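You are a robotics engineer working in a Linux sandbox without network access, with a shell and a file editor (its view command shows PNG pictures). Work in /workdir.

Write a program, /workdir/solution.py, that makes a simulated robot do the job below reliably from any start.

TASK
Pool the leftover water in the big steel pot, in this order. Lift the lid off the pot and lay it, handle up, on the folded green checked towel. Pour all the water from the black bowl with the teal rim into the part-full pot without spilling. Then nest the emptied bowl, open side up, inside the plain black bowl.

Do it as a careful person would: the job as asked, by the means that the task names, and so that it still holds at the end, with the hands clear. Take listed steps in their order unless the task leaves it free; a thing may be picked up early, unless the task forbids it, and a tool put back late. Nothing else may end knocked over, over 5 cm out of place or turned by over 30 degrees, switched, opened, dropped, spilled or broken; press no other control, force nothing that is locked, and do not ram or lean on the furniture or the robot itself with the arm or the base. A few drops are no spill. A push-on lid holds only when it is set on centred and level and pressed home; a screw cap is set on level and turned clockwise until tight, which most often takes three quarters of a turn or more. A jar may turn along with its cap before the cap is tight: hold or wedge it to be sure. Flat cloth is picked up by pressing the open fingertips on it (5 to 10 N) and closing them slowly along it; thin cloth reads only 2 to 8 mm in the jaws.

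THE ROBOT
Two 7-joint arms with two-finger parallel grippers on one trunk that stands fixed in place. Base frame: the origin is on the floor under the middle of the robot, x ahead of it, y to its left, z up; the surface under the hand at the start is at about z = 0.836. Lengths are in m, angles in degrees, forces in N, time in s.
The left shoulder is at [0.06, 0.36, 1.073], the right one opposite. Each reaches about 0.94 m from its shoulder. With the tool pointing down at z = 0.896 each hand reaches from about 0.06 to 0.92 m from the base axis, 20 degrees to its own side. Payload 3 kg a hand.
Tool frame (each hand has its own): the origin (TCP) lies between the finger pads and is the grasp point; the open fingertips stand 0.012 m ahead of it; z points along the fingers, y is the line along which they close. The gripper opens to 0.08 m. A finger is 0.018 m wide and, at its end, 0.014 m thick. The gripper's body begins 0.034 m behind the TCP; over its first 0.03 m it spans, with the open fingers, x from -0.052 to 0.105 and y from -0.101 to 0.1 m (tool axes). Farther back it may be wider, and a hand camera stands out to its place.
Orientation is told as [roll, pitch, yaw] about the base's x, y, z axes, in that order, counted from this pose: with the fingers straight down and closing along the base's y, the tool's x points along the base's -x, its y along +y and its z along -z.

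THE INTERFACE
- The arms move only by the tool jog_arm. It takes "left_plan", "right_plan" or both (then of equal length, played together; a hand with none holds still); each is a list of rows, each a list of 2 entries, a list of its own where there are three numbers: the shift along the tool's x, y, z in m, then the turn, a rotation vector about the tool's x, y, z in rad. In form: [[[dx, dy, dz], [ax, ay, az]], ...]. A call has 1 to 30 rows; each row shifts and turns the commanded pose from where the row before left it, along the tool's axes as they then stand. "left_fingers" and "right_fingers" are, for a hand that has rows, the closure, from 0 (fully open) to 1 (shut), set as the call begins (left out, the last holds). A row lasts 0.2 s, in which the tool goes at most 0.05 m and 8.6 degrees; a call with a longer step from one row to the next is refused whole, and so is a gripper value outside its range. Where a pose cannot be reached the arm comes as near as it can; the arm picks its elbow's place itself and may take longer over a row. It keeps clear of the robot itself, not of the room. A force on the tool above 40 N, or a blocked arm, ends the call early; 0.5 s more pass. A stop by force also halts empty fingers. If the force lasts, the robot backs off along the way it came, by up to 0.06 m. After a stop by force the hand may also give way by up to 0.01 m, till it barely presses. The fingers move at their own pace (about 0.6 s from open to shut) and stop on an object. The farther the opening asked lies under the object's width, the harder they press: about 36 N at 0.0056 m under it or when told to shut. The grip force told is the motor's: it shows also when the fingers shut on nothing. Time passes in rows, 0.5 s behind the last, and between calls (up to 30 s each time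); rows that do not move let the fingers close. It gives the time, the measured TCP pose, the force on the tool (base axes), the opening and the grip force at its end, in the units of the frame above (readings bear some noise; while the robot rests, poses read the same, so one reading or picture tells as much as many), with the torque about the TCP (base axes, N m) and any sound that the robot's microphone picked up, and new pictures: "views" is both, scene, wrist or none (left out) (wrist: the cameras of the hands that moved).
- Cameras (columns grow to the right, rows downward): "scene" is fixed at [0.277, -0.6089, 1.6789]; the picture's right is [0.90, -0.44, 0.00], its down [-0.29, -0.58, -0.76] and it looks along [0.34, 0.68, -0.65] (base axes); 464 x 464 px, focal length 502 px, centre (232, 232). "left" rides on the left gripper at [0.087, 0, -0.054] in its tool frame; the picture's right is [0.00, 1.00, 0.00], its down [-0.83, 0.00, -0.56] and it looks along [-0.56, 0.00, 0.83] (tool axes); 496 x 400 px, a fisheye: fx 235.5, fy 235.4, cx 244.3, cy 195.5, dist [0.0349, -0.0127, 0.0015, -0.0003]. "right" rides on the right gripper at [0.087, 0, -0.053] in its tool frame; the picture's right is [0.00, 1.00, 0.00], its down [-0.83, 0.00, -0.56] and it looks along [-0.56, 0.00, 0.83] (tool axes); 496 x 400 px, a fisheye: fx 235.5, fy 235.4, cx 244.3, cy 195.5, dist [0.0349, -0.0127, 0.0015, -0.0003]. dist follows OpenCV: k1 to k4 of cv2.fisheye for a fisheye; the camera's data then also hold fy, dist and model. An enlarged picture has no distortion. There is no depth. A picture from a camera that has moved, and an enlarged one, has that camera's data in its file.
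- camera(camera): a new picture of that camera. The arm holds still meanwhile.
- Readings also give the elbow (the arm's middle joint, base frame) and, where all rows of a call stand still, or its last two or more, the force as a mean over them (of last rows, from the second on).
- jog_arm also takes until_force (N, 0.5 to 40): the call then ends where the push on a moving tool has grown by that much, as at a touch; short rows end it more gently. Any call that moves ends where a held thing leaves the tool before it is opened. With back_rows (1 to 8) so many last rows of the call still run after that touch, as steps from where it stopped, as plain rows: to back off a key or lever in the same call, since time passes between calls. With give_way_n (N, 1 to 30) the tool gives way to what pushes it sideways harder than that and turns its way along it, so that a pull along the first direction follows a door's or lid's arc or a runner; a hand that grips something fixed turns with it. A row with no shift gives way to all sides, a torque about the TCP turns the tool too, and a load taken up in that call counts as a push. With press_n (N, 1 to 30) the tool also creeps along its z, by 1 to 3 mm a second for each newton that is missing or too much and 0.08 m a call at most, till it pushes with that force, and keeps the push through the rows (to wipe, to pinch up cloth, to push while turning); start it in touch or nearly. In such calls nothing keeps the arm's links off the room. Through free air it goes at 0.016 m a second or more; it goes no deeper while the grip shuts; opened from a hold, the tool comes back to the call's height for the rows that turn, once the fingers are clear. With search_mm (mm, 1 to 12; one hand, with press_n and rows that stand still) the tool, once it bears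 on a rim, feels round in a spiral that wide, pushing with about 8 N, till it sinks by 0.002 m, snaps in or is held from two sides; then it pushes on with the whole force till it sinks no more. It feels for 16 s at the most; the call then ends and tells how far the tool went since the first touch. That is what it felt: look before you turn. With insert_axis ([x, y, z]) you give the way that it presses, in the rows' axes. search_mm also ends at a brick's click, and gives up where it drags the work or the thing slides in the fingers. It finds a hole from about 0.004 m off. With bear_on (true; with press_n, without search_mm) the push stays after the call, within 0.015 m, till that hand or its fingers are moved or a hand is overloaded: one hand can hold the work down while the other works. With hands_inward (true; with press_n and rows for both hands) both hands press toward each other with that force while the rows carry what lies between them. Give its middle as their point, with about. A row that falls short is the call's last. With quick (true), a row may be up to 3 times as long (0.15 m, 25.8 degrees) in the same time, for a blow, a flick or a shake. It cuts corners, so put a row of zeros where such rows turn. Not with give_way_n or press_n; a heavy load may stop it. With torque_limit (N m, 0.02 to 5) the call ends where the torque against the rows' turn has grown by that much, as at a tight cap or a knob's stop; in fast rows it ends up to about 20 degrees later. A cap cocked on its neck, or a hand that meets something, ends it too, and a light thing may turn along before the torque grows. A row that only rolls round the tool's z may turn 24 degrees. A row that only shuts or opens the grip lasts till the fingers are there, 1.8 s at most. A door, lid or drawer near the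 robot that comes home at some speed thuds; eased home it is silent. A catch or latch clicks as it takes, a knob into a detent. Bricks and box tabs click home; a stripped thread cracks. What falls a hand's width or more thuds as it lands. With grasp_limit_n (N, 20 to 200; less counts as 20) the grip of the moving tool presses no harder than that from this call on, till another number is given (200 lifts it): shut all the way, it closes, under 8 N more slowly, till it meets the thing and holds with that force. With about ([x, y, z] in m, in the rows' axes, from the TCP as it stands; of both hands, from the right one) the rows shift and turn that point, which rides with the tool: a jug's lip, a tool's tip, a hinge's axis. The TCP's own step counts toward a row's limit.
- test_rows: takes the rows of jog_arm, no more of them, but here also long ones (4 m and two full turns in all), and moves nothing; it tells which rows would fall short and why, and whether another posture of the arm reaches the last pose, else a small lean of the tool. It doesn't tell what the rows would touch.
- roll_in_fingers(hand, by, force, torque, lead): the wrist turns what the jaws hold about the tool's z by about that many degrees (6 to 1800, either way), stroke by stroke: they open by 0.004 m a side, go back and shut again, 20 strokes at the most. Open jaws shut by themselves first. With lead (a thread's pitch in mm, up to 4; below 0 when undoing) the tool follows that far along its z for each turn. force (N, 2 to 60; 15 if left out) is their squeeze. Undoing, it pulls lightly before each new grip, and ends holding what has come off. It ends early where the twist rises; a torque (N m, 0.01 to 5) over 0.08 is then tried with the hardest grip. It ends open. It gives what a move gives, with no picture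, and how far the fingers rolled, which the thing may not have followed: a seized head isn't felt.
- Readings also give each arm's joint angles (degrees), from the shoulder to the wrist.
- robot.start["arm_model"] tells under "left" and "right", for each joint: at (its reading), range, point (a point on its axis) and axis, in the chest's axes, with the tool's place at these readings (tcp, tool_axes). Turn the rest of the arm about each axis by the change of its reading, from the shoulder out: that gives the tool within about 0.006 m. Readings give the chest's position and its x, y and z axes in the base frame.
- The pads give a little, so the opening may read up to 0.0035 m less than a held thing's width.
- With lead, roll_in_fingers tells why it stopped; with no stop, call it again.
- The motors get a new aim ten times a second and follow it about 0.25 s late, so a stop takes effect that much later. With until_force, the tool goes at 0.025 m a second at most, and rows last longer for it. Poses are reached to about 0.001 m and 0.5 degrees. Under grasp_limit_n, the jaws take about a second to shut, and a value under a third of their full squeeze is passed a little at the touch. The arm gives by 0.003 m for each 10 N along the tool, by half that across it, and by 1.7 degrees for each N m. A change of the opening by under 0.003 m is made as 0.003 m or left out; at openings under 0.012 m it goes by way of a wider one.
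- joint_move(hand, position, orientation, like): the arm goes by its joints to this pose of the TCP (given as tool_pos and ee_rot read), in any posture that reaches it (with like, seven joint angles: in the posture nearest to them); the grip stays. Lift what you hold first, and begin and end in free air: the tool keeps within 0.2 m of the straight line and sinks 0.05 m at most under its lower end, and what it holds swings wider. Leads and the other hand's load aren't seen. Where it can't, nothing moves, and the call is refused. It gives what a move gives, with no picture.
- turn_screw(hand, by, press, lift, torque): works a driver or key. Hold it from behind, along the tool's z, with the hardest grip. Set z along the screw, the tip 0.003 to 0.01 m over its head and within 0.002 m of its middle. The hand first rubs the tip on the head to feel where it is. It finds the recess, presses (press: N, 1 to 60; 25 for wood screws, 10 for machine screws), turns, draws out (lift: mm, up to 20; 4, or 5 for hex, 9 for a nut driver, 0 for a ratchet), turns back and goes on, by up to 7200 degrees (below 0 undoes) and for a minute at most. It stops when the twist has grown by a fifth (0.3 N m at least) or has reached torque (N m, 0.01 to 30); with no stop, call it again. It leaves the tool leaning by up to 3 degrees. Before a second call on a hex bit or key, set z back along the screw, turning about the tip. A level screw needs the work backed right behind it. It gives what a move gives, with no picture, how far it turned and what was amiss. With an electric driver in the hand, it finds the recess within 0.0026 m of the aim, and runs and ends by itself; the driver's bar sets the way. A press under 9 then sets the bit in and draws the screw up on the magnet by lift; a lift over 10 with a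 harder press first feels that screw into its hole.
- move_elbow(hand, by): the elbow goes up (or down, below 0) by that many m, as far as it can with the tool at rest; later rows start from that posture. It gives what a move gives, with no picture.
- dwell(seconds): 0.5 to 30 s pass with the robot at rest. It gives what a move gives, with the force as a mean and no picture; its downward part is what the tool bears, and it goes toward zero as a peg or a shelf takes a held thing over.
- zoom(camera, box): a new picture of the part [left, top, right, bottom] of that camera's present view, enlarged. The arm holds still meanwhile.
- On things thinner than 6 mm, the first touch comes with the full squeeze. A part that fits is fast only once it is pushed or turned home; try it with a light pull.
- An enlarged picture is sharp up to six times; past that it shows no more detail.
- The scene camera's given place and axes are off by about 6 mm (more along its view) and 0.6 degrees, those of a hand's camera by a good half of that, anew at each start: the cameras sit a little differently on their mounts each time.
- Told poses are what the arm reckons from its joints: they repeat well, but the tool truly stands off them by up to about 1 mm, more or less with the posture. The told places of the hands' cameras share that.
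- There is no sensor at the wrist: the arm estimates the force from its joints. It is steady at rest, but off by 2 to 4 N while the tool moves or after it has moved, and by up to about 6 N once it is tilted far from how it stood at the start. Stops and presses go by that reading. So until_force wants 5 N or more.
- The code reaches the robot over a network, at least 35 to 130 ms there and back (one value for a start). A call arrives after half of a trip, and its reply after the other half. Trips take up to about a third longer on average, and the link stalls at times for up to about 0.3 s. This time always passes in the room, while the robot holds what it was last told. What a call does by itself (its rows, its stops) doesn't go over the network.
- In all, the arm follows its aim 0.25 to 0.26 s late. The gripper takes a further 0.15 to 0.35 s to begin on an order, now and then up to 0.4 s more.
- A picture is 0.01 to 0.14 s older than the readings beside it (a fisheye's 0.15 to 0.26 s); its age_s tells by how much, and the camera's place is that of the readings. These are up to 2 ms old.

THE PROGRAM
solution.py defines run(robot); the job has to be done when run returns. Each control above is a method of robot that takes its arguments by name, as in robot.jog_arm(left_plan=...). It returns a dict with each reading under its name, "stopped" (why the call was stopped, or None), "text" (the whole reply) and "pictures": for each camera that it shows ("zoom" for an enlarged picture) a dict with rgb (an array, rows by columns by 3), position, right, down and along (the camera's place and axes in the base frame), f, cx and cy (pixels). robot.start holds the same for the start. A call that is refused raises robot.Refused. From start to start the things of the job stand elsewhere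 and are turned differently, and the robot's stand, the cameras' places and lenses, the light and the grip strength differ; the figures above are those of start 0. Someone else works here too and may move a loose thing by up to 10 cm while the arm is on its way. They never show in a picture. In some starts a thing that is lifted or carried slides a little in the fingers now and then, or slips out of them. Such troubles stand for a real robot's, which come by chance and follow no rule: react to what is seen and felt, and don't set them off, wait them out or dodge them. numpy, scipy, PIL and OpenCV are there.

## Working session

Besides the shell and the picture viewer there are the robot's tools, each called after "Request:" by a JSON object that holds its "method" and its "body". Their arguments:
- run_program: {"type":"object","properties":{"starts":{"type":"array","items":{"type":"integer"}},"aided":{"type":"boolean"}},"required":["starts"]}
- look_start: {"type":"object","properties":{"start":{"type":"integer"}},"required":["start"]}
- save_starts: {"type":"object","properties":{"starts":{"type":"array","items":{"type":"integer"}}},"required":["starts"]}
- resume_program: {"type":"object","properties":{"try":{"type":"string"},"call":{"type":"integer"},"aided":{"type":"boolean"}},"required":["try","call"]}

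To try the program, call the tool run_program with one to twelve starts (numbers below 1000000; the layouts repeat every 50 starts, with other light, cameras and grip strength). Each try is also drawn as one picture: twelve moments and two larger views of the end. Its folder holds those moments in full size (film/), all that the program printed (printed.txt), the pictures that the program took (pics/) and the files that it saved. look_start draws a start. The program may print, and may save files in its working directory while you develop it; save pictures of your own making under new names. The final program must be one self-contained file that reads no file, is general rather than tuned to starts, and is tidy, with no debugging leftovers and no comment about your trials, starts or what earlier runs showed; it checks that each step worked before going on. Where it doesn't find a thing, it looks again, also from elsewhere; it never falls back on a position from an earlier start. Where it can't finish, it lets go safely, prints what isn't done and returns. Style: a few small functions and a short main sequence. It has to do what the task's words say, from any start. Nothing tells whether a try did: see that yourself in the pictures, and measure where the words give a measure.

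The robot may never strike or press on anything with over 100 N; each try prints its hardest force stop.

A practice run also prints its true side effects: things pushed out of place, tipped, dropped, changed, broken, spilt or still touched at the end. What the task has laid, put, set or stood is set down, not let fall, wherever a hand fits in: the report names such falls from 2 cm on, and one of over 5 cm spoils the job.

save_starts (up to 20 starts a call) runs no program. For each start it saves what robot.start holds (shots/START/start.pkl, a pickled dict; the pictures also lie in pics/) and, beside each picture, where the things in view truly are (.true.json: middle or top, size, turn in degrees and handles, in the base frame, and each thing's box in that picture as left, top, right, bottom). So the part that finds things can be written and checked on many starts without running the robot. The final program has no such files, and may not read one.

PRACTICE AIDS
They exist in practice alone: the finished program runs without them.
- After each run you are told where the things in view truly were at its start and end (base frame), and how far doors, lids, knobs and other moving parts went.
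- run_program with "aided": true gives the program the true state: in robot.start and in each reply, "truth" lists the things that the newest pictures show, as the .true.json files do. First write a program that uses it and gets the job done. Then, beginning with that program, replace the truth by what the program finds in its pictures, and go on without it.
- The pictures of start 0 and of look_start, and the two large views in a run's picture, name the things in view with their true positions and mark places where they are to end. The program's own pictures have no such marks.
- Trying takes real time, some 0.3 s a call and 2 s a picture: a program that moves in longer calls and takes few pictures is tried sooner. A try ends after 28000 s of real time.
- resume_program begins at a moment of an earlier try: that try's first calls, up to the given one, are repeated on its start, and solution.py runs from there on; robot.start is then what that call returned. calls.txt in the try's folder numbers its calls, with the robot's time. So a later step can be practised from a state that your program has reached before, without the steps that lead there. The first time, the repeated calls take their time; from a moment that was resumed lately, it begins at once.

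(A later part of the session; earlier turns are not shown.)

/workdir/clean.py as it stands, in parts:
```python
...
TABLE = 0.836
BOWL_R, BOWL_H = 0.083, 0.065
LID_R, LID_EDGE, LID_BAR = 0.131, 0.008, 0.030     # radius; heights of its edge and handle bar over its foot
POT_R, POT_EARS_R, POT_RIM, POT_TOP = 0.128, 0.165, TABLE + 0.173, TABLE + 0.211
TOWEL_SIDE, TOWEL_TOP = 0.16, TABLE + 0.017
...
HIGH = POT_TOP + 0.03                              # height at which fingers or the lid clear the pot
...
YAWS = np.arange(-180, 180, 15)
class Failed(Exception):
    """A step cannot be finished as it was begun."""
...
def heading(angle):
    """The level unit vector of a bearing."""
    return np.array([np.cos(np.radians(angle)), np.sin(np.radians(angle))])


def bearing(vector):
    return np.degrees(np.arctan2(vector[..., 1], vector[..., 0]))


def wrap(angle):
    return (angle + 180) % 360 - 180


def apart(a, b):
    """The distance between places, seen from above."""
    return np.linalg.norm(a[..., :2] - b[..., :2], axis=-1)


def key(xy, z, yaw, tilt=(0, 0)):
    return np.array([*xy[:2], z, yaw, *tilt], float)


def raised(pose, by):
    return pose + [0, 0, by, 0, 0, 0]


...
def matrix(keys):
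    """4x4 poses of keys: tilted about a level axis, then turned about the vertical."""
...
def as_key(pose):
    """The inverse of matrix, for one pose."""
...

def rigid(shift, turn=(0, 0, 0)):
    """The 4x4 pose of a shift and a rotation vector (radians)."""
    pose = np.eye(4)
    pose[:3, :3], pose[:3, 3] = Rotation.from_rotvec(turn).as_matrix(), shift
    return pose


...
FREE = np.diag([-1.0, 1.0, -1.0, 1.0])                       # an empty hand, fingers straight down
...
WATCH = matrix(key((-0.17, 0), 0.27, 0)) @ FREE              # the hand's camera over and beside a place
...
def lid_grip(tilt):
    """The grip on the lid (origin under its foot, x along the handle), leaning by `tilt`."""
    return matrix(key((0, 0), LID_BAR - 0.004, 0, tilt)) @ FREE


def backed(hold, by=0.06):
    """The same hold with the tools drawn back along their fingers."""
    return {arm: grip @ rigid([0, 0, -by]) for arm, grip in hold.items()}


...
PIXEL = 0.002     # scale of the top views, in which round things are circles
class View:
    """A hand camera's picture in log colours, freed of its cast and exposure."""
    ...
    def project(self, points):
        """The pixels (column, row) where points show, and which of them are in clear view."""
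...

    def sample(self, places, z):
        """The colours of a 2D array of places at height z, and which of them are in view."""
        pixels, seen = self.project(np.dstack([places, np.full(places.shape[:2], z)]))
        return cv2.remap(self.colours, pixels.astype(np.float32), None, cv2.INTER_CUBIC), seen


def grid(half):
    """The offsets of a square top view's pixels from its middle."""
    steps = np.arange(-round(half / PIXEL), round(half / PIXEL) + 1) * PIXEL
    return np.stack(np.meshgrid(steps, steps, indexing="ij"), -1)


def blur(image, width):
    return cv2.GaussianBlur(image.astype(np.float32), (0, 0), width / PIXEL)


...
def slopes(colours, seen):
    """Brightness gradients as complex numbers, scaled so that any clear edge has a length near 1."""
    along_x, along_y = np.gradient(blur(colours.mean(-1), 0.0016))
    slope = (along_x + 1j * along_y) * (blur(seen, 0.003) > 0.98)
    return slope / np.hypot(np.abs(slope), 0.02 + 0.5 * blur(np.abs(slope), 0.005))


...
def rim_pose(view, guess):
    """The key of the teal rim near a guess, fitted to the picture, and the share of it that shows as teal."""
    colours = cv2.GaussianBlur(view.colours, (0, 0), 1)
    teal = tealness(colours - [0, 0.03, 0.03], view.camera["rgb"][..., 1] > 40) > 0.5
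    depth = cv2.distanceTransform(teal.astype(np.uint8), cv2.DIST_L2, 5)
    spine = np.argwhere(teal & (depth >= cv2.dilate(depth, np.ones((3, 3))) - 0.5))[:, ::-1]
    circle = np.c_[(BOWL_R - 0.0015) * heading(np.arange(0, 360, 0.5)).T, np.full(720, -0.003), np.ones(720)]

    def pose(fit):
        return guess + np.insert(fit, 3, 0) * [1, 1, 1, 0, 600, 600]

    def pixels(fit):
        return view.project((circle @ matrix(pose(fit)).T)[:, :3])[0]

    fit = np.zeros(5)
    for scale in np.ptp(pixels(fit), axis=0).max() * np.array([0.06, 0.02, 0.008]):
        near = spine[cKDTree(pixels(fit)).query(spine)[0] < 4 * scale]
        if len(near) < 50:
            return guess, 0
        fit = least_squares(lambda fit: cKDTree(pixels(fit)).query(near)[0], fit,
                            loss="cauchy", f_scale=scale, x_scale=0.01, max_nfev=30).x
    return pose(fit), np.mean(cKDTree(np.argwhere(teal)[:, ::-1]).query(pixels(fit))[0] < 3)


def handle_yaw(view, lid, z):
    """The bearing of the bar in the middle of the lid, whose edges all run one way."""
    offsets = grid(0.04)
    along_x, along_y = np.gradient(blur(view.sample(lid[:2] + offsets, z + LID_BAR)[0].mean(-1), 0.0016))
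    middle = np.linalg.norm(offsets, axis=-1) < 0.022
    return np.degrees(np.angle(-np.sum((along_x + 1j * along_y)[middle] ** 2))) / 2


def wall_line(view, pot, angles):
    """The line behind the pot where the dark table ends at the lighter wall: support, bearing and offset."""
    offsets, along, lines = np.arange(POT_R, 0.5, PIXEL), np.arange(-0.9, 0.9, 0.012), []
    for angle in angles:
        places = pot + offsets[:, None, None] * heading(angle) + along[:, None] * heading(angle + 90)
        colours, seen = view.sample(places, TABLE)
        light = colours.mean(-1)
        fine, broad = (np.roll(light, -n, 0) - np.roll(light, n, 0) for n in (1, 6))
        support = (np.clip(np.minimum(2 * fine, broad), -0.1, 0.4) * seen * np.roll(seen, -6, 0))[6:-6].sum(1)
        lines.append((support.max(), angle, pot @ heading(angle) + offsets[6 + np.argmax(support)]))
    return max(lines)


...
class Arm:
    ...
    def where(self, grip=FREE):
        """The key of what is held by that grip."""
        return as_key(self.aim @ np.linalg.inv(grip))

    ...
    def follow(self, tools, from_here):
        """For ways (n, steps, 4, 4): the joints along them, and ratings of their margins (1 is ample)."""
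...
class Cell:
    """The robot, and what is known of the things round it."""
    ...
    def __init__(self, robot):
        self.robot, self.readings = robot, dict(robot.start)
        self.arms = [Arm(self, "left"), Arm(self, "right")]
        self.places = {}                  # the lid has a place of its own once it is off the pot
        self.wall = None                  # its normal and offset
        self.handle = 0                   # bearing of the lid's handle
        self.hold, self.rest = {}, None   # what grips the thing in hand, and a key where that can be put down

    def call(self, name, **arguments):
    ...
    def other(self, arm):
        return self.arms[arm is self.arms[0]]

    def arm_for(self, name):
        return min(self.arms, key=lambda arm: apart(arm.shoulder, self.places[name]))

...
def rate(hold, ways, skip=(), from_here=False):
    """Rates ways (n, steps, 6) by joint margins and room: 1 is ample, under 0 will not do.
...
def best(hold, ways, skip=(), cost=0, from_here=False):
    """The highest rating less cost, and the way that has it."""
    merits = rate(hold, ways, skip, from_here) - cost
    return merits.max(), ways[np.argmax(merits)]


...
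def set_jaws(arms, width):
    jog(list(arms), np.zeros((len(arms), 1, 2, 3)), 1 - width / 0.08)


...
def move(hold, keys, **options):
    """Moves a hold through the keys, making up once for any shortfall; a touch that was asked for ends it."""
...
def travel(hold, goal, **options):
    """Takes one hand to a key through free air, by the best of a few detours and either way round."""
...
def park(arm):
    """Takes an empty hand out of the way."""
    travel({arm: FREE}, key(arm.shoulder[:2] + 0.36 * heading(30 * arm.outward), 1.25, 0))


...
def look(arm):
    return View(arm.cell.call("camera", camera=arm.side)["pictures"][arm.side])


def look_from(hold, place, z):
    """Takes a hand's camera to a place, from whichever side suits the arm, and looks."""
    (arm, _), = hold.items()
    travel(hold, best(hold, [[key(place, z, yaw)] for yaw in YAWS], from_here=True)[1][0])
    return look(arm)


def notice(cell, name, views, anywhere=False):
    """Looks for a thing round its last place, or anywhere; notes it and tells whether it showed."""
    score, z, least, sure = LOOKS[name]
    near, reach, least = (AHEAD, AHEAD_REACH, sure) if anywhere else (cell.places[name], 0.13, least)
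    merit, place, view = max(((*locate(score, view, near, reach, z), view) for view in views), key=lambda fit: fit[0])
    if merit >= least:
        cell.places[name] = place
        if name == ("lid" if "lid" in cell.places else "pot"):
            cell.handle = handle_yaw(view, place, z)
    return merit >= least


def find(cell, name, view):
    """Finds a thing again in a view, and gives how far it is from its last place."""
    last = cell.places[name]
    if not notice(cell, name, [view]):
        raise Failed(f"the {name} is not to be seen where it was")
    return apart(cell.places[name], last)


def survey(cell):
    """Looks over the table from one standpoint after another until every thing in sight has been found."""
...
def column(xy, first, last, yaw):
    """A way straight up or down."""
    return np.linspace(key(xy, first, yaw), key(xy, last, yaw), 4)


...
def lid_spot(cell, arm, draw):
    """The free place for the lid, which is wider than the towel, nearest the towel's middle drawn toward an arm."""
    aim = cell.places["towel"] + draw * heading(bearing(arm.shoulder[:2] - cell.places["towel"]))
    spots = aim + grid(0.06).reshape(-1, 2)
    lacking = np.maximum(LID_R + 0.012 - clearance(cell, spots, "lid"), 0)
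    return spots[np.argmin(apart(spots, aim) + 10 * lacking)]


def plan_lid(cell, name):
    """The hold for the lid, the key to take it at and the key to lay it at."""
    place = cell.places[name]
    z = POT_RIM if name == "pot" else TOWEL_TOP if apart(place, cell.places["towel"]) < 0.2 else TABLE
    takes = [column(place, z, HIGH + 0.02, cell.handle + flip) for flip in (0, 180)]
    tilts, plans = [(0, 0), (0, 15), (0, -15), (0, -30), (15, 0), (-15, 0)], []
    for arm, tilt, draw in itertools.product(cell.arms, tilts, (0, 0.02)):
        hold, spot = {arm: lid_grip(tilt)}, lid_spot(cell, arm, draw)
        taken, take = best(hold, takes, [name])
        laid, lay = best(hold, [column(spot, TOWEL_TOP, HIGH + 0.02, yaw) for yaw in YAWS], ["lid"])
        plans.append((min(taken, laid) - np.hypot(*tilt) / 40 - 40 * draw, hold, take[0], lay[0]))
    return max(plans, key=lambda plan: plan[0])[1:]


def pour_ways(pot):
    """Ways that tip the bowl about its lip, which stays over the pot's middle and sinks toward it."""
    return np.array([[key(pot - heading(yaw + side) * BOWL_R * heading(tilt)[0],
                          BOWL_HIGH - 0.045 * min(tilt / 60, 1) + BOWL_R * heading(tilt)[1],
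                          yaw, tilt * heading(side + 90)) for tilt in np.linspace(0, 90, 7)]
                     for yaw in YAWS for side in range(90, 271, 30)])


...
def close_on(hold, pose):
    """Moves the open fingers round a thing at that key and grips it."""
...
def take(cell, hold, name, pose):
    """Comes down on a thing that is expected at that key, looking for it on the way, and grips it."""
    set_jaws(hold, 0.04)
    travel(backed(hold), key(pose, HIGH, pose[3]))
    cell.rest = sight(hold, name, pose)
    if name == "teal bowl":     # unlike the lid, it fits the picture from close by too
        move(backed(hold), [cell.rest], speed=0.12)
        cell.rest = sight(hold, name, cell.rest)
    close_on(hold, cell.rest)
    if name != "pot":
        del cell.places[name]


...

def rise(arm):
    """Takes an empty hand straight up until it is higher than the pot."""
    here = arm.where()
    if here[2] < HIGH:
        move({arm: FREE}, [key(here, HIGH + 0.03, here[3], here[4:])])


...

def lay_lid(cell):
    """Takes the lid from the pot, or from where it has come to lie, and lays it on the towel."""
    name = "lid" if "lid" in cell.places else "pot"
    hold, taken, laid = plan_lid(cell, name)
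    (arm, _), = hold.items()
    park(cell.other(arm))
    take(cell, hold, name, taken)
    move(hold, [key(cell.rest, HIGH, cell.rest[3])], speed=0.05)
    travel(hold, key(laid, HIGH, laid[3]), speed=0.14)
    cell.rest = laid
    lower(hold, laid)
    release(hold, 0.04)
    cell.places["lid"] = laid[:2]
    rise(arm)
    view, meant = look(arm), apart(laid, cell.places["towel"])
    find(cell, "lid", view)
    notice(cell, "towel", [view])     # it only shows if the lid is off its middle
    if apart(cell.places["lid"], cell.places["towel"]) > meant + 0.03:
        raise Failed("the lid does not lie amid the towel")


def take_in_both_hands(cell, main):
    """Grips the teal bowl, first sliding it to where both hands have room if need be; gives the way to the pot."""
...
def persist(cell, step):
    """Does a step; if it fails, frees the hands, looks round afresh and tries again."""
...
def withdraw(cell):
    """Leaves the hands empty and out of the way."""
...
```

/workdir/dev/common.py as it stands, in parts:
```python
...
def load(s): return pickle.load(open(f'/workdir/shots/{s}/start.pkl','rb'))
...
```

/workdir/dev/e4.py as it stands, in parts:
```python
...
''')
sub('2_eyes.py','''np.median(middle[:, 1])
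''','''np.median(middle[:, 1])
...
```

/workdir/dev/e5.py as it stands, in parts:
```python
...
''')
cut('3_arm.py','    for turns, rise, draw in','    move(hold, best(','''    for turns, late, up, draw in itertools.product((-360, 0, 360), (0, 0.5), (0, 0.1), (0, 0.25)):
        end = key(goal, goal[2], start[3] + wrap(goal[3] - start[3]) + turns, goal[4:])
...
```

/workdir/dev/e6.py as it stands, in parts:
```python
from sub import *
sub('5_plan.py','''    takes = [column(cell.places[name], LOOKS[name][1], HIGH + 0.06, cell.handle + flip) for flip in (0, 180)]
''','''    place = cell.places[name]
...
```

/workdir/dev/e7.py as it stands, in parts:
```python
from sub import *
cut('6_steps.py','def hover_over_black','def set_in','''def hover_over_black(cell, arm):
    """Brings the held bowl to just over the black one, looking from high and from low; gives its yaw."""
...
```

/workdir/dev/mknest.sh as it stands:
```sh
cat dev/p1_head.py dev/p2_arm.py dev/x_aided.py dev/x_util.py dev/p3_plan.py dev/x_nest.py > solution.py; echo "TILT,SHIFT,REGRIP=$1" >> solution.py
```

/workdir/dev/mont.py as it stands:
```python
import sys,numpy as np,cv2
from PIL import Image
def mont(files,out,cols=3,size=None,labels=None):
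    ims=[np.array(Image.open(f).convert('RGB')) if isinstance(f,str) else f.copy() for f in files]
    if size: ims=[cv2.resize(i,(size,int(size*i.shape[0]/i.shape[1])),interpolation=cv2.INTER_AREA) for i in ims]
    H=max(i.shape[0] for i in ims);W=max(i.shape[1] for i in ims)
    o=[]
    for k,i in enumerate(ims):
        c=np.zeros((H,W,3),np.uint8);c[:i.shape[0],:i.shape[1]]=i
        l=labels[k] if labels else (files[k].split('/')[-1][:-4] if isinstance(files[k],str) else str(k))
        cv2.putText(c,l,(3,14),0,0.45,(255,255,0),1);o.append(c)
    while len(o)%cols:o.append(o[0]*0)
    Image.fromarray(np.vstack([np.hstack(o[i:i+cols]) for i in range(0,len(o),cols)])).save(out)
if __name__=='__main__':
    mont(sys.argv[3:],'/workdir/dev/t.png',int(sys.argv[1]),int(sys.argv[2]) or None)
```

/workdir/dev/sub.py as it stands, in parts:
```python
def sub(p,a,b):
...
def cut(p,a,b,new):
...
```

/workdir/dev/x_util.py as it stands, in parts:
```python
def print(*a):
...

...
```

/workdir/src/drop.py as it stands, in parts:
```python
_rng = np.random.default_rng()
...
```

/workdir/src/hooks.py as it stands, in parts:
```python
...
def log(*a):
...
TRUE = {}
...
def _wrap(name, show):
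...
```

```bash
cd /workdir && grep -h side runs/041_start*/log.txt | tr '\n' ';' ; cat > dev/t_disc.py <<'EOF'
import sys, pickle, time, glob
sys.path.insert(0,'/workdir'); sys.path.insert(0,'/workdir/dev')
from clean import *
from mont import mont
np.set_printoptions(precision=3, suppress=True, linewidth=200)

def circle(radius, z, count):
    return np.c_[radius * heading(np.linspace(0, 360, count + 1)).T, np.full(count + 1, z), np.ones(count + 1)]

def edges(view, pot):
    along_v, along_u = np.gradient(cv2.GaussianBlur(view.colours.mean(-1), (0, 0), 0.8))
    slope = along_u + 1j * along_v
    slope = slope / np.hypot(np.abs(slope), 0.015 + 0.5 * cv2.GaussianBlur(np.abs(slope), (0, 0), 3))
    e = np.dstack([(slope ** 2).real, (slope ** 2).imag]).astype(np.float32)
    if pot is not None:
        rim = view.project((circle(POT_R-0.002, 0, 72) @ matrix(key(pot, POT_RIM, 0)).T)[:, :3])[0]
        e = cv2.polylines(np.ascontiguousarray(e), [rim.astype(np.int32)], True, (0, 0), MASK)
    return e
MASK=9
def merits(views, maps, keys, count):
    points = (matrix(keys) @ circle(LID_R, LID_EDGE, count).T).transpose(0, 2, 1)[..., :3]
    total = 0
    for view, e in zip(views, maps):
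        pixels, seen = view.project(points)
        step = np.diff(pixels, axis=1) @ [1, 1j]
        ij = np.where(seen[..., None], pixels + 0.5, 0).astype(int)
        t = np.roll(step, 1, 1) + step
        v = e[ij[:, :-1, 1], ij[:, :-1, 0]]
        total = total - ((v[..., 0] + 1j * v[..., 1]) * np.conj(t / (np.abs(t) + 1e-9)) ** 2).real * seen[:, :-1]
    return total.mean(1) / len(views)

def guesses(pot, towel, n, rng):
    xy = pot + rng.random((n, 1)) * 0.3 * heading(bearing(towel - pot)) + rng.uniform(-0.08, 0.08, (n, 2))
    on = apart(xy, pot) < 0.15
    tilt = np.where(on, 25, 95) * np.sqrt(rng.random(n))
    z = np.where(on, POT_RIM + rng.uniform(0, 0.035, n), TABLE + 0.005 + LID_R * np.sin(np.radians(tilt)))
    return np.c_[xy, z, np.zeros(n), tilt[:, None] * heading(rng.uniform(0, 360, n)).T]

def search(views, pot, towel, mask=True):
    rng = np.random.default_rng(0)
    raw = [edges(v, pot if mask else None) for v in views]
    keys = guesses(pot, towel, 60000, rng)
    for width in 4, 3, 2, 1.5, 1, 0.7, 0.5:
        maps = [cv2.GaussianBlur(e, (0, 0), width) for e in raw]
        m = merits(views, maps, keys, 36 if width==4 else 72)
        kept = keys[np.argsort(-m)[:int(50 * width)]]
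        keys = np.vstack([kept, *(kept + rng.normal(size=(30, *kept.shape)) * width * [0.0012, 0.0012, 0.0012, 0, 0.6, 0.6])])
    return kept[0], m.max()

if __name__ == '__main__':
    ims, labs = [], []
    for f in sorted(glob.glob(f'/workdir/runs/{sys.argv[1]}_start*/lid.pkl')):
        d = pickle.load(open(f, 'rb')); views = [View(p) for p in d['pics']]
        t = time.time(); k, m = search(views, d['before']['pot'], d['before']['towel'])
        P = matrix(k); bar = (P @ [0, 0, LID_BAR-0.001, 1])[:3]
        print(f.split('/')[-2], '%.2f' % m, k, 'tilt %.0f/%d' % (np.hypot(*k[4:]), d['lid']['tilt']), 'bar err', np.round(1000 * (bar - d['lid']['handles'][0])), 'pot shift', np.round(1000*(d['before']['pot']-d['pot']['centre'][:2])), np.round(1000*(d['places']['pot']-d['pot']['centre'][:2])), 'lid' in d['places'], '%.1fs' % (time.time() - t))
        for v in views:
            im = v.camera['rgb'].copy()
            for u in v.project((circle(LID_R, LID_EDGE, 36) @ P.T)[:, :3])[0]: cv2.circle(im, tuple(int(x) for x in u), 1, (255, 0, 0), -1)
            ims.append(im[20:340,60:440]); labs.append(f.split('/')[-2][4:])
    mont(ims, '/workdir/dev/t.png', 6, 300, labs)
EOF
python3 dev/t_disc.py 041
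```

```text
side 60 1.00 62.026743726531606;side 0 0.81 17.026743726531606;side -60 0.25 17.026743726531606;side 60 0.99 56.54093255766452;side 0 0.89 11.540932557664519;side -60 0.35 -3.4590674423354812;side 60 0.76 39.55859509525703;side 0 0.95 -5.441404904742967;side -60 0.53 -20.441404904742967;side 60 0.64 27.809727464144146;side 0 1.00 -2.190272535855854;side -60 0.78 -47.190272535855854;side 60 0.99 63.02672317206901;side 0 0.97 3.026723172069012;side -60 0.48 -11.973276827930988;side 60 0.98 61.26939549973832;side 0 0.99 1.269395499738323;side -60 0.54 -13.730604500261677;side 60 1.02 59.47687052779855;side 0 0.99 -0.5231294722014468;side -60 0.53 -15.523129472201447;side 60 0.92 66.92210700344049;side 0 0.93 6.9221070034404875;side -60 0.55 -23.077892996559513;side 60 0.98 55.353949290847765;side 0 0.95 -4.6460507091522345;side -60 0.52 -19.646050709152235;side 60 0.80 42.96746892361932;side 0 0.99 -2.0325310763806783;side -60 0.52 -17.03253107638068;side 60 0.96 54.67032683878179;side 0 0.94 -5.32967316121821;side -60 0.71 -35.32967316121821;side 60 0.68 30.504992613624808;side 0 1.02 0.5049926136248075;side -60 0.70 -29.495007386375192;041_start12 0.78 [ 0.635 -0.054  1.036  0.    11.774  2.998] tilt 12/12 bar err [0. 1. 1.] pot shift [-9. -2.] [-13. -14.] False 3.3s
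041_start13 0.65 [  0.663   0.002   0.958   0.    -45.936  55.763] tilt 72/72 bar err [-1. -1. -2.] pot shift [-7. -2.] [ -8. -12.] False 3.3s
041_start14 0.28 [  0.512   0.108   0.919   0.    -20.059 -29.207] tilt 35/15 bar err [ -68.  250. -104.] pot shift [-3.  2.] [-1. -3.] False 3.1s
041_start15 0.49 [ 0.555 -0.073  1.014  0.    12.914  2.61 ] tilt 13/14 bar err [-1.  3. -5.] pot shift [-4.  1.] [-7. 45.] False 2.9s
041_start16 0.61 [  0.591   0.122   0.956   0.    -67.8    22.587] tilt 71/71 bar err [ 1. -1. -2.] pot shift [-9. -0.] [ -6. -10.] False 2.5s
041_start17 0.59 [ 0.607 -0.052  1.021  0.    15.099  1.145] tilt 15/16 bar err [-3. -1. -1.] pot shift [-3.  0.] [0. 5.] True 2.5s
041_start18 0.71 [ 0.592  0.065  1.035  0.    11.972  3.557] tilt 12/13 bar err [-3.  2. -3.] pot shift [-6. -4.] [-13. -12.] False 3.0s
041_start19 0.56 [ 0.559 -0.114  1.022  0.    14.058  1.161] tilt 14/15 bar err [-2.  3.  2.] pot shift [-2. -1.] [0. 6.] False 3.2s
041_start20 0.60 [  0.578   0.011   0.966   0.    -76.189  23.414] tilt 80/80 bar err [-3. -0.  3.] pot shift [-2.  2.] [ -5. -14.] False 3.2s
041_start21 0.48 [ 0.569 -0.076  1.013  0.    13.137 -1.255] tilt 13/15 bar err [ 1.  0. -6.] pot shift [ 1. -1.] [ 7. 38.] False 2.8s
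041_start22 0.69 [ 0.55  -0.12   1.027  0.    16.184  2.357] tilt 16/17 bar err [1. 6. 1.] pot shift [-9.  4.] [-9. -4.] False 2.7s
041_start23 0.69 [ 0.564 -0.059  1.021  0.    15.771 -0.249] tilt 16/16 bar err [-1.  1. -0.] pot shift [-1.  1.] [-6. 59.] False 3.2s
```

View /workdir/dev/t.png

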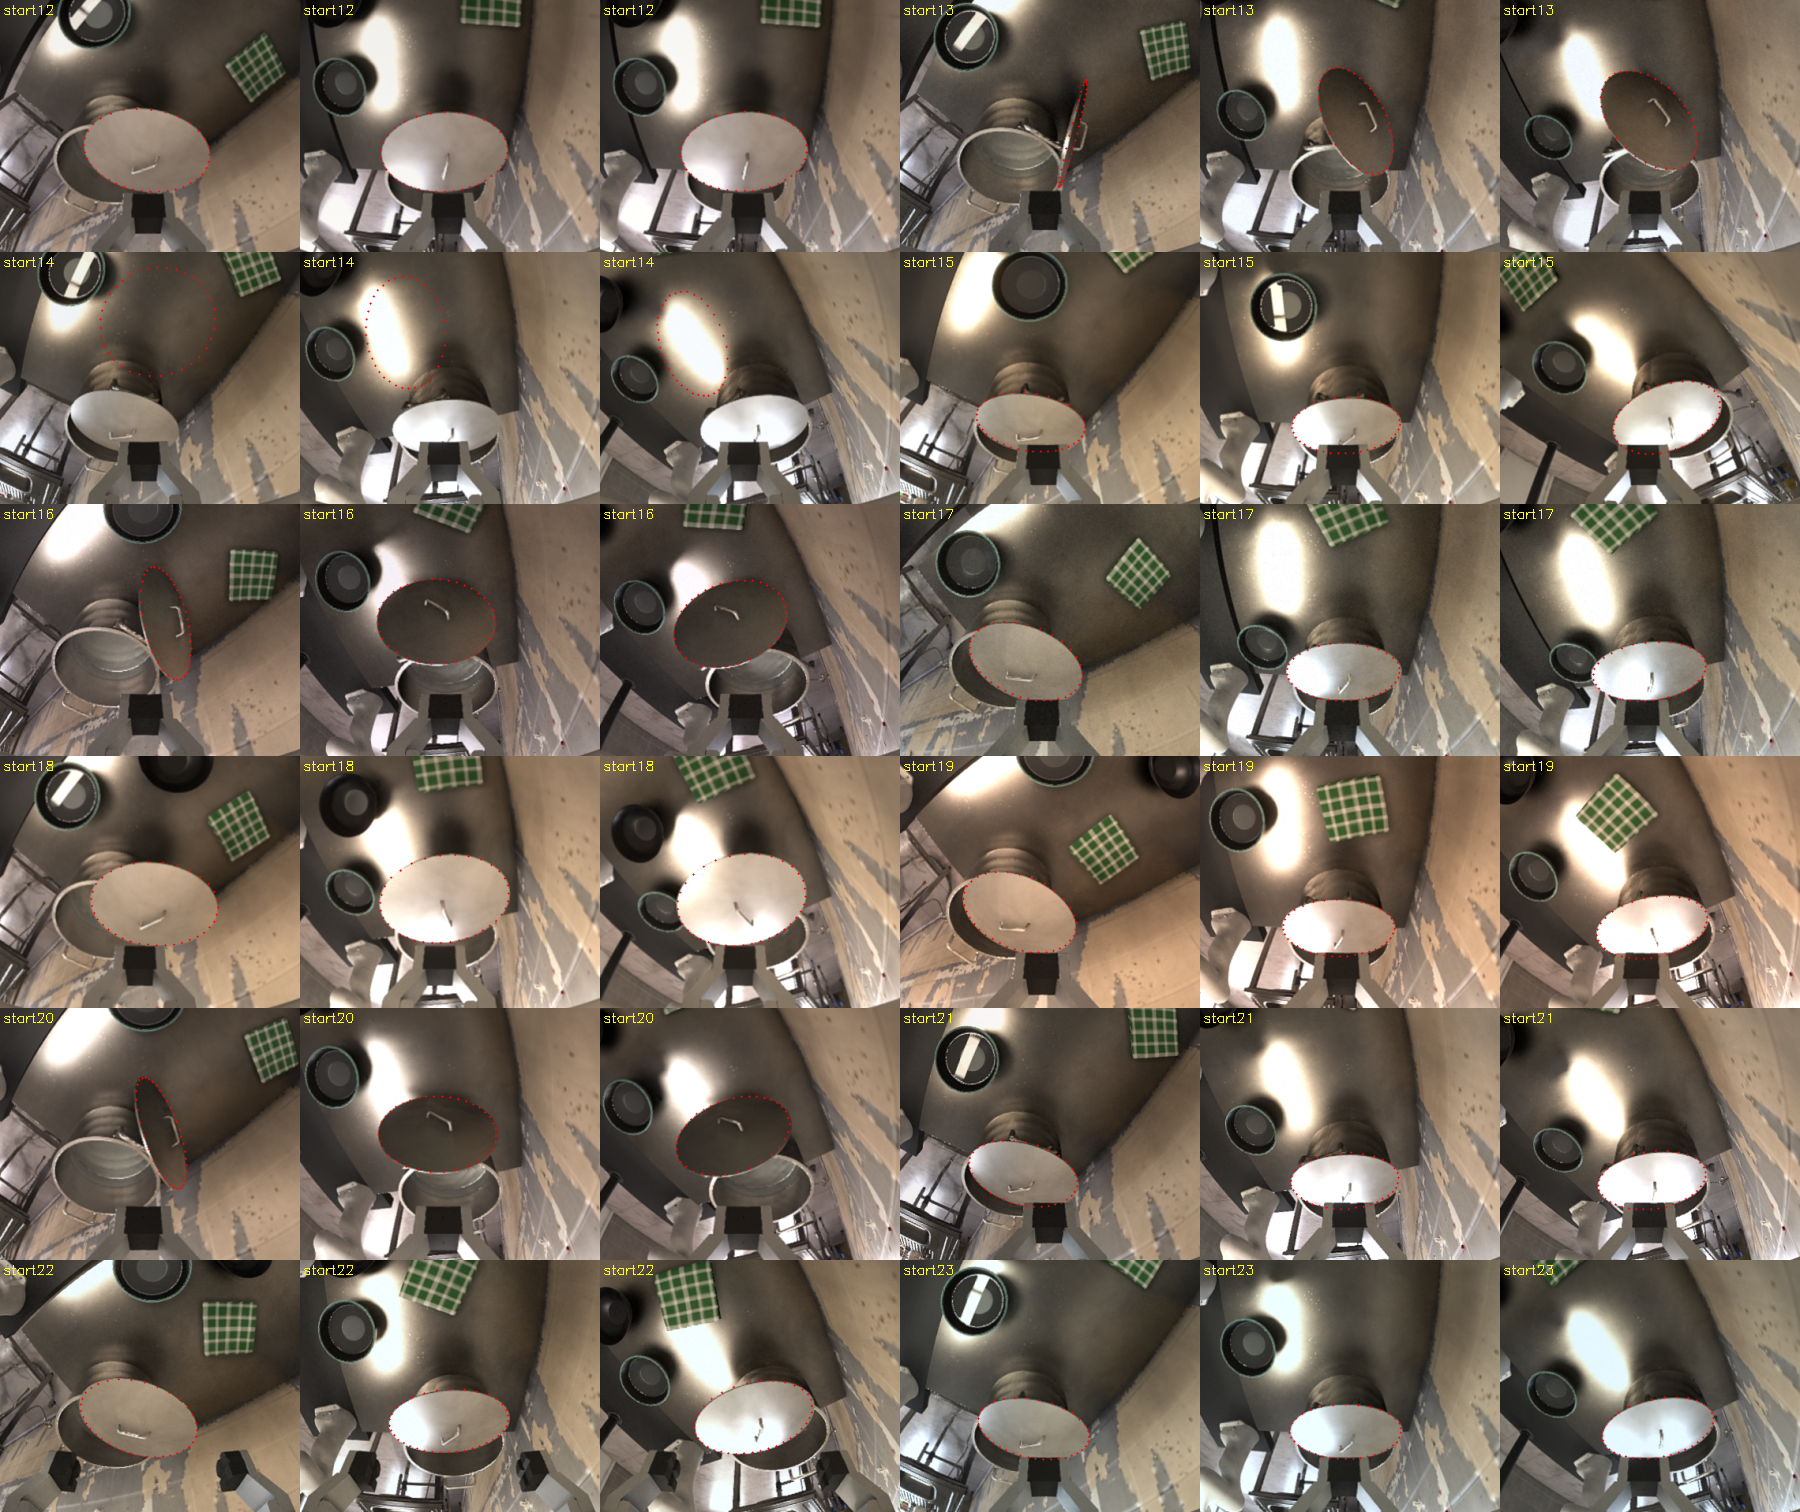

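```bash
cd /workdir && rm -rf dev/src_037 && cp -r src dev/src_037 && cd dev && cat > e1.py <<'EOF'
from sub import *
# ---- poses
sub('1_head.py', '''def rigid(shift''', '''def turned(pose, by):
    """The key turned about its own upright axis."""
    return as_key(matrix(pose) @ matrix(key((0, 0), 0, by)))


def over(pose):
    """The key from which a thing is come down on, and to which the lid is lifted: clear of the pot, if askew too."""
    lean = matrix(pose)[:2, 2]
    return key(pose[:2] + 0.03 * lean, HIGH + LID_R * np.linalg.norm(lean), pose[3], pose[4:])


def circle(keys, radius, z, count):
    """Points round a circle in the frame of each key."""
    points = np.c_[radius * heading(np.arange(count) * 360 / count).T, np.full(count, z), np.ones(count)]
    return np.swapaxes(matrix(keys) @ points.T, -1, -2)[..., :3]


def rigid(shift''')
# ---- eyes
cut('2_eyes.py', '    def sample(self', '\n\ndef grid', '''    def sample(self, places, z, frame=np.zeros(6)):
        """The colours of a 2D array of places at height z, in the frame of a key, and which of them are in view."""
        points = np.dstack([places, np.full(places.shape[:2], z)]) @ matrix(frame)[:3, :3].T + frame[:3]
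        pixels, seen = self.project(points)
        return cv2.remap(self.colours, pixels.astype(np.float32), None, cv2.INTER_CUBIC), seen
''')
sub('2_eyes.py', '''    circle = np.c_[(BOWL_R - 0.0015) * heading(np.arange(0, 360, 0.5)).T, np.full(720, -0.003), np.ones(720)]
''', '')
sub('2_eyes.py', "view.project((circle @ matrix(pose(fit)).T)[:, :3])[0]", "view.project(circle(pose(fit), BOWL_R - 0.0015, -0.003, 720))[0]")
cut('2_eyes.py', 'def handle_yaw', 'def wall_line', '''def along_handle(view, lid):
    """The lid's key, turned so that x runs along the bar in its middle, whose edges all run one way."""
    offsets = grid(0.04)
    along_x, along_y = np.gradient(blur(view.sample(offsets, LID_BAR, lid)[0].mean(-1), 0.0016))
    middle = np.linalg.norm(offsets, axis=-1) < 0.022
    return turned(lid, np.degrees(np.angle(-np.sum((along_x + 1j * along_y)[middle] ** 2))) / 2)


def edge_map(view, pot):
    """A picture's edges as vectors at twice their direction, without those of the pot's rim."""
    slope = slopes(view.colours, np.ones(view.colours.shape[:2])) ** 2
    rim = view.project(circle(key(pot, POT_RIM, 0), POT_R - 0.002, 0, 72))[0]
    return cv2.polylines(np.dstack([slope.real, slope.imag]), [rim.astype(np.int32)], True, (0, 0), 9)


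def outline_share(view, edges, lids):
    """For each key of the lid, how much of its outline runs along edges."""
    pixels, seen = view.project(circle(lids, LID_R, LID_EDGE, 48))
    runs = np.angle((np.roll(pixels, 1, 1) - np.roll(pixels, -1, 1)) @ [1j, 1])
    columns, rows = np.moveaxis(np.rint(pixels * seen[..., None]).astype(int), -1, 0)
    return np.mean(-(edges[rows, columns] @ [1, 1j] * np.exp(-2j * runs)).real * seen, axis=1)


def lid_pose(views, pot, side):
    """The key that best fits a lid askew on the pot or leaning at that side of it, and how well it does."""
    chance, count = np.random.default_rng(0), 60000
    places = pot + chance.uniform(0, 0.3, (count, 1)) * heading(side) + chance.uniform(-0.08, 0.08, (count, 2))
    on_pot = apart(places, pot) < 0.15
    tilts = np.where(on_pot, 25, 95) * np.sqrt(chance.random(count))
    heights = np.where(on_pot, POT_RIM + 0.035 * chance.random(count), TABLE + LID_R * heading(tilts)[1])
    lids = np.c_[places, heights, np.zeros(count), (tilts * heading(chance.uniform(0, 360, count))).T]
    edges = {view: edge_map(view, pot) for view in views}
    for width in 4, 3, 2, 1.5, 1, 0.7, 0.5:
        shares = np.mean([outline_share(view, blur(edges[view], width * PIXEL), lids) for view in views], axis=0)
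        kept = lids[np.argsort(-shares)[:int(50 * width)]]
        lids = np.vstack([kept, *chance.normal(kept, width * np.array([1, 1, 1, 0, 500, 500]) / 800, (30, *kept.shape))])
    return kept[0], shares.max()


''')
sub('4_find.py', "cell.handle = handle_yaw(view, place, z)", "cell.handle = along_handle(view, key(place, z, 0))[3]")
cut('4_find.py', 'def look_from', 'def notice', '''def look_from(hold, place, z, facing=None):
    """Takes a hand's camera to a place, facing about that bearing or as suits the arm, and looks."""
    (arm, _), = hold.items()
    cost = 0 if facing is None else np.abs(wrap(YAWS - facing)) / 100
    travel(hold, best(hold, [[key(place, z, yaw)] for yaw in YAWS], cost=cost, from_here=True)[1][0])
    return look(arm)


''')
open('/workdir/src/4_find.py', 'a').write('''

def seek_fallen(cell):
    """The key of the lid if it has fallen on or against the pot on its way to the towel, else None."""
    pot, hold = cell.places["pot"], {cell.arm_for("towel"): WATCH}
    side = bearing(cell.places["towel"] - pot)
    views = [look_from(hold, pot + out * heading(side), POT_RIM, side + turn)
             for out, turn in ((0.06, 235), (0, 195), (0.14, 165))]
    lid, share = lid_pose(views, pot, side)
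    if share < 0.38:
        return None
    cell.places.pop("lid", None)
    return along_handle(min(views, key=lambda view: np.dot(view.camera["along"], matrix(lid)[:3, 2])), lid)
''')
cut('5_plan.py', 'def plan_lid', 'def pour_ways', '''def plan_lid(cell, lid):
    """For the lid at that key: the hold, the key to take it at and the key to lay it at."""
    takes = [np.linspace(end, raised(over(end), 0.02), 4) for end in (lid, turned(lid, 180))]
    under = "pot" if apart(lid, cell.places["pot"]) < POT_EARS_R else "lid"
    tilts, plans = [(0, 0), (0, 15), (0, -15), (0, -30), (15, 0), (-15, 0)], []
    for arm, tilt, draw in itertools.product(cell.arms, tilts, (0, 0.02)):
        hold, spot = {arm: lid_grip(tilt)}, lid_spot(cell, arm, draw)
        taken, take = best(hold, takes, [under])
        laid, lay = best(hold, [column(spot, TOWEL_TOP, HIGH + 0.02, yaw) for yaw in YAWS], ["lid"])
        plans.append((min(taken, laid) - np.hypot(*tilt) / 40 - 40 * draw, hold, take[0], lay[0]))
    return max(plans, key=lambda plan: plan[0])[1:]


''')
sub('6_steps.py', "travel(backed(hold), key(pose, HIGH, pose[3]))", "travel(backed(hold), over(pose))")
sub('6_steps.py', '''        rise(arm)
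        park(arm)
''', '''        rise(arm)
        park(arm)
    set_jaws(cell.arms, 0.08)
''')
cut('6_steps.py', 'def lay_lid', '    cell.rest = laid', '''def lift_lid(cell):
    """Lifts the lid off the pot, or from where it has come to lie; gives the key to lay it at."""
    name = "lid" if "lid" in cell.places else "pot"
    place = cell.places[name]
    z = POT_RIM if name == "pot" else TOWEL_TOP if apart(place, cell.places["towel"]) < 0.2 else TABLE
    hold, taken, laid = plan_lid(cell, key(place, z, cell.handle))
    park(cell.other(*hold))
    take(cell, hold, name, taken)
    cell.lid_moved = True
    move(hold, [over(cell.rest)], speed=0.05)
    return laid


def lift_fallen(cell, lid):
    """Lifts the lid from that key, however it leans; gives the key to lay it at."""
    hold, taken, cell.rest = plan_lid(cell, lid)
    park(cell.other(*hold))
    set_jaws(hold, 0.04)
    travel(backed(hold), over(taken))
    close_on(hold, taken)
    move(hold, [over(taken)], speed=0.05)
    return cell.rest


def lay_lid(cell):
    """Lays the lid on the towel, and sees from above that it lies there."""
    fallen = seek_fallen(cell) if cell.lid_moved else None
    laid = lift_lid(cell) if fallen is None else lift_fallen(cell, fallen)
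    hold = dict(cell.hold)
    (arm, _), = hold.items()
    travel(hold, over(laid), speed=0.14)
''')
sub('6_steps.py', '''        raise Failed("the lid does not lie amid the towel")
''', '''        raise Failed("the lid does not lie amid the towel")
    if fallen is not None:     # it may have hidden the pot's rim
        find(cell, "pot", look_from({arm: WATCH}, cell.places["pot"], POT_RIM))
''')
sub('3_arm.py', '''        self.handle = 0                   # bearing of the lid's handle
''', '''        self.handle = 0                   # bearing of the lid's handle
        self.lid_moved = False
''')
EOF
python3 e1.py && cd .. && bash mk.sh && cat > dev/t_fall.py <<'EOF'
import sys, pickle, time, glob
sys.path.insert(0,'/workdir'); sys.path.insert(0,'/workdir/dev')
from clean import *
from mont import mont
np.set_printoptions(precision=3, suppress=True, linewidth=200)
ims, labs = [], []
class R: pass
for f in sorted(glob.glob(f'/workdir/runs/{sys.argv[1]}_start*/lid.pkl')):
    d = pickle.load(open(f, 'rb')); views = [View(p) for p in d['pics']]
    r = R(); r.start = d['readings']; cell = Cell(r); cell.places = d['places']; cell.wall = d['wall']; cell.places.pop('lid', None)
    pot = cell.places['pot']
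    t = time.time(); k, m = lid_pose(views, pot, bearing(cell.places['towel'] - pot))
    k = along_handle(min(views, key=lambda view: np.dot(view.camera["along"], matrix(k)[:3, 2])), k)
    P = matrix(k); bar = (P @ [0, 0, LID_BAR-0.001, 1])[:3]
    hold, taken, laid = plan_lid(cell, k); (arm, grip), = hold.items()
    under = "pot" if apart(k, pot) < POT_EARS_R else "lid"
    way = np.linspace(taken, over(taken), 4)
    print(f.split('/')[-2], '%.2f' % m, 'tilt %.0f/%d' % (np.hypot(*k[4:]), d['lid']['tilt']), 'bar err', np.round(1000 * (bar - d['lid']['handles'][0])), 'yaw %.0f/%.0f' % (bearing(P[:, 0]) % 180, d['lid']['yaw'] % 180), arm.side, as_key(grip @ FREE)[4:].round(), 'rate %.2f %.2f' % (rate(hold, [way], [under])[0], rate(backed(hold), [way], [under])[0]), arm.follow((matrix(way) @ grip)[None], False)[0][0, 0].round(), '%.1fs' % (time.time() - t))
    for v in views:
        im = v.camera['rgb'].copy()
        for u in v.project(np.vstack([circle(k, LID_R, LID_EDGE, 36), circle(k, 0.045, LID_BAR, 2)]))[0]: cv2.circle(im, tuple(int(x) for x in u), 1, (255, 0, 0), -1)
        ims.append(im[20:340,60:440]); labs.append(f.split('/')[-2][4:])
mont(ims, '/workdir/dev/t.png', 6, 300, labs)
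EOF
python3 dev/t_fall.py 041
```

```text
1038 solution.py
041_start12 0.75 tilt 12/12 bar err [-0.  1.  1.] yaw 80/83 left [  0. -15.] rate 1.00 0.12 [ 35.  33.  -0.  72.   6.  77. -65.] 4.9s
041_start13 0.62 tilt 72/72 bar err [-1. -1. -2.] yaw 118/117 left [  0. -30.] rate -1.19 -2.63 [ 10.  55.   2.  72.  79. 101. -74.] 5.0s
041_start14 0.42 tilt 12/15 bar err [-6. -3. -6.] yaw 123/55 left [  0. -15.] rate 0.98 0.97 [ 46.  26.   0.  88.  -5.  61. -10.] 5.1s
041_start15 0.35 tilt 1/14 bar err [  4. -17.  -7.] yaw 54/56 left [ 0. -0.] rate 1.00 1.00 [ 42.  26.   0.  88.   1.  68. -84.] 4.9s
041_start16 0.59 tilt 71/71 bar err [ 1. -1. -1.] yaw 147/147 left [ 0. -0.] rate 0.99 0.99 [  4.  27.  -1. 110.  67.  87. -88.] 5.3s
041_start17 0.57 tilt 15/16 bar err [-2. -1. -1.] yaw 68/70 left [ 0. -0.] rate 0.96 -8.11 [ 40.  35.   0.  70. -11.  86. -69.] 4.8s
041_start18 0.66 tilt 12/13 bar err [-3.  2. -4.] yaw 81/90 left [ 0. -0.] rate 1.01 1.01 [ 32.  17.   0.  96.  -9.  76. -64.] 4.8s
041_start19 0.46 tilt 14/15 bar err [-3.  2.  2.] yaw 72/72 left [  0. -15.] rate 0.99 0.81 [ 43.  30.   0.  79.   4.  75. -65.] 5.5s
041_start20 0.58 tilt 80/80 bar err [-3. -0.  4.] yaw 154/154 left [ 0. -0.] rate 0.98 0.98 [ 14.  30.  -1. 109.  81.  85. -90.] 5.1s
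041_start21 0.38 tilt 1/15 bar err [ -5. -19.  -5.] yaw 46/59 left [ 0. -0.] rate 1.00 1.00 [ 43.  26.   0.  88.  -1.  67. -91.] 5.0s
041_start22 0.66 tilt 16/17 bar err [2. 5. 0.] yaw 54/54 right [ 0. -0.] rate 1.00 1.01 [ 21.  -1.  -0. 124.  19.  55. -45.] 5.0s
041_start23 0.36 tilt 3/16 bar err [ -2. -36. -17.] yaw 46/62 left [ 0. -0.] rate 1.00 1.00 [ 42.  24.   0.  92.   3.  62. -93.] 5.1s
```

```bash
cd /workdir/dev && cat > e2.py <<'EOF'
from sub import *
sub('3_arm.py', '''        self.lid_moved = False
''', '''        self.uncovered = None             # where the pot stood when its lid was lifted
''')
sub('4_find.py', '''    pot, hold = cell.places["pot"], {cell.arm_for("towel"): WATCH}''', '''    pot, hold = cell.uncovered, {cell.arm_for("towel"): WATCH}''')
sub('4_find.py', '''    cell.places.pop("lid", None)
    return along''', '''    cell.places["pot"] = pot     # a lid askew misleads the survey about both
    cell.places.pop("lid", None)
    return along''')
sub('6_steps.py', '''    cell.lid_moved = True
''', '''    cell.uncovered = cell.places["pot"]
''')
sub('6_steps.py', "fallen = seek_fallen(cell) if cell.lid_moved else None", "fallen = None if cell.uncovered is None else seek_fallen(cell)")
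sub('6_steps.py', '''    if fallen is not None:     # it may have hidden the pot's rim
        find(cell, "pot", look_from({arm: WATCH}, cell.places["pot"], POT_RIM))
''', '')
cut('5_plan.py', 'def plan_lid', 'def pour_ways', '''def plan_lid(cell, lid):
    """For the lid at that key: the hold, the key to take it at and the key to lay it at."""
    takes = [np.linspace(end, over(end), 4) for end in (lid, turned(lid, 180))]
    under = ["pot" if apart(lid, cell.places["pot"]) < POT_EARS_R else "lid"]
    tilts, plans = itertools.product((-15, 0, 15), (-40, -30, -15, 0, 15)), []
    for arm, tilt, draw in itertools.product(cell.arms, tilts, (0, 0.02)):
        hold, spot = {arm: lid_grip(tilt)}, lid_spot(cell, arm, draw)
        taken = np.minimum(rate(hold, takes, under), rate(backed(hold), takes, under) + 0.5)
        laid, lay = best(hold, [column(spot, TOWEL_TOP, HIGH + 0.02, yaw) for yaw in YAWS], ["lid"])
        plans.append((min(taken.max(), laid) - np.hypot(*tilt) / 40 - 40 * draw, hold, takes[taken.argmax()][0], lay[0]))
    return max(plans, key=lambda plan: plan[0])[1:]


''')
EOF
python3 e2.py && cd .. && bash mk.sh && sed -i "s/pot = cell.places\['pot'\]/pot = cell.places['pot'] = d['before']['pot']/" dev/t_fall.py && python3 dev/t_fall.py 041; cat dev/t_plan5.py
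```

```text
1037 solution.py
041_start12 0.75 tilt 12/12 bar err [-0.  0. -0.] yaw 80/83 left [15. -0.] rate 1.01 1.00 [ 39.  28.   0.  82. -16.  67. -55.] 8.2s
041_start13 0.63 tilt 73/72 bar err [-1. -0. -1.] yaw 118/117 left [ 15. -30.] rate 0.91 -0.00 [ 12.  44.   1.  85.  78.  86. -81.] 9.0s
041_start14 0.34 tilt 13/15 bar err [-5.  2.  0.] yaw 57/55 left [15. -0.] rate 1.00 1.00 [ 47.  26.   0.  89. -15.  61. -69.] 9.0s
041_start15 0.47 tilt 13/14 bar err [-1.  3. -3.] yaw 53/56 left [ 0. -0.] rate 1.00 0.62 [ 44.  29.   0.  81.  -8.  81. -80.] 9.0s
041_start16 0.59 tilt 71/71 bar err [ 1. -1. -2.] yaw 147/147 left [ 0. -0.] rate 0.99 0.99 [  4.  27.  -1. 110.  67.  86. -89.] 10.3s
041_start17 0.57 tilt 15/16 bar err [-2. -2. -2.] yaw 68/70 left [15. -0.] rate 0.99 0.99 [ 41.  24.   0.  90. -17.  63. -65.] 8.8s
041_start18 0.66 tilt 13/13 bar err [-3.  1. -4.] yaw 81/90 left [ 0. -0.] rate 1.01 1.01 [ 32.  17.   0.  96.  -9.  77. -64.] 9.0s
041_start19 0.54 tilt 14/15 bar err [-3.  3.  3.] yaw 72/72 left [  0. -15.] rate 0.99 0.72 [ 43.  30.   0.  79.   4.  75. -65.] 8.7s
041_start20 0.57 tilt 80/80 bar err [-3. -1.  3.] yaw 154/154 left [ 0. -0.] rate 0.96 0.98 [ 14.  29.  -1. 109.  81.  85. -90.] 9.2s
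041_start21 0.47 tilt 14/15 bar err [ 2.  1. -5.] yaw 59/59 left [ 0. -0.] rate 1.00 0.79 [ 44.  29.   0.  81. -11.  78. -74.] 9.1s
041_start22 0.67 tilt 16/17 bar err [1. 5. 1.] yaw 54/54 right [ 0. -0.] rate 1.00 1.01 [ 22.  -1.  -0. 124.  19.  55. -45.] 8.8s
041_start23 0.68 tilt 16/16 bar err [ 1.  1. -0.] yaw 63/62 left [ 0. -0.] rate 1.00 0.64 [ 44.  28.   0.  81. -12.  82. -69.] 8.9s
import sys,time; sys.path.insert(0,'/workdir/dev')
from common import *
exec(open('/workdir/clean.py').read())
np.set_printoptions(precision=2,suppress=True,linewidth=200)
class R: pass
def mk(s):
    r=R(); r.start=load(s); T=truth(s); c=Cell(r)
    c.places={'pot':T['pot'][:2],'teal bowl':T['teal'][:2],'black bowl':T['black'][:2],'towel':T['towel'][:2]}
    n=heading(T['pot_yaw']+82); c.wall=(n,n@T['pot'][:2]+0.247); c.handle=T['lid_yaw']
    return c,T
if __name__=='__main__':
  for s in map(int,sys.argv[1:]) if sys.argv[1:] else range(0,40):
    c,T=mk(s); t=c.places; t0=time.time()
    t["lid"]=lid_spot(c,c.arms[0],0); m=c.arm_for('black bowl'); h=c.other(m)
    p=plan_carry(c,m); hold=p[1]; w=p[2]
    parts=[rate(hold,[w[:4]],['teal bowl'])[0],rate(backed(hold),[w[:1]],['teal bowl'])[0],rate(hold,[w[3:]],['teal bowl'])[0],rate(hold,[w[-1:]])[0],rate(backed({h:hold[h]},.08),[w[-1:]])[0]]
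    print(f'{s:2d}',m.side[0],'%.2f %d %d y%d>%d %s at %s'%(p[0],*[round(g[1,0]) for g in hold.values()],w[0,3],w[-1,3],np.array(parts),w[0,:2]-t['teal bowl']),flush=True)
```

```bash
cd /workdir && sed -i 's/(-40, -30, -15, 0, 15)/(-30, -15, 0, 15)/' src/5_plan.py && cat >> src/hooks.py <<'EOF'
def _show_lid(r, t, *a):
    o = TRUE.get('lid'); k = r[0]
    log('lid_pose %.2f' % r[1], k, 'tilt %.0f' % np.hypot(*k[4:]), *([o['tilt'], 'err', np.round(1000 * ((matrix(k) @ [0, 0, LID_BAR - 0.001, 1])[:3] - o['handles'][0]))] if o else []), '%.1fs' % t)
_wrap('lid_pose', _show_lid)
EOF
cat > src/lid_only.py <<'EOF'
def run(robot):
    cell = Cell(robot); survey(cell)
    try: persist(cell, lay_lid)
    except Failed as e: print('Not done', e)
    withdraw(cell)
EOF
sed -i 's/^DROP = .*/DROP = (0.14, 0.24) if _rng.random() < 0.6 else (0.0, 0.14)/' src/drop.py && bash mk.sh dev "src/drop.py src/lid_only.py"; cat sm.sh
```

```text
1140 solution.py
# summary of a run: bash sm.sh 024
for d in $(ls -d /workdir/runs/$1_start* | sort -V); do echo "== ${d##*/}"; grep -E "${2:-FAILED|!|poor|plan_carry|DONE nest}" $d/log.txt | cut -c1-${3:-200}; done
```

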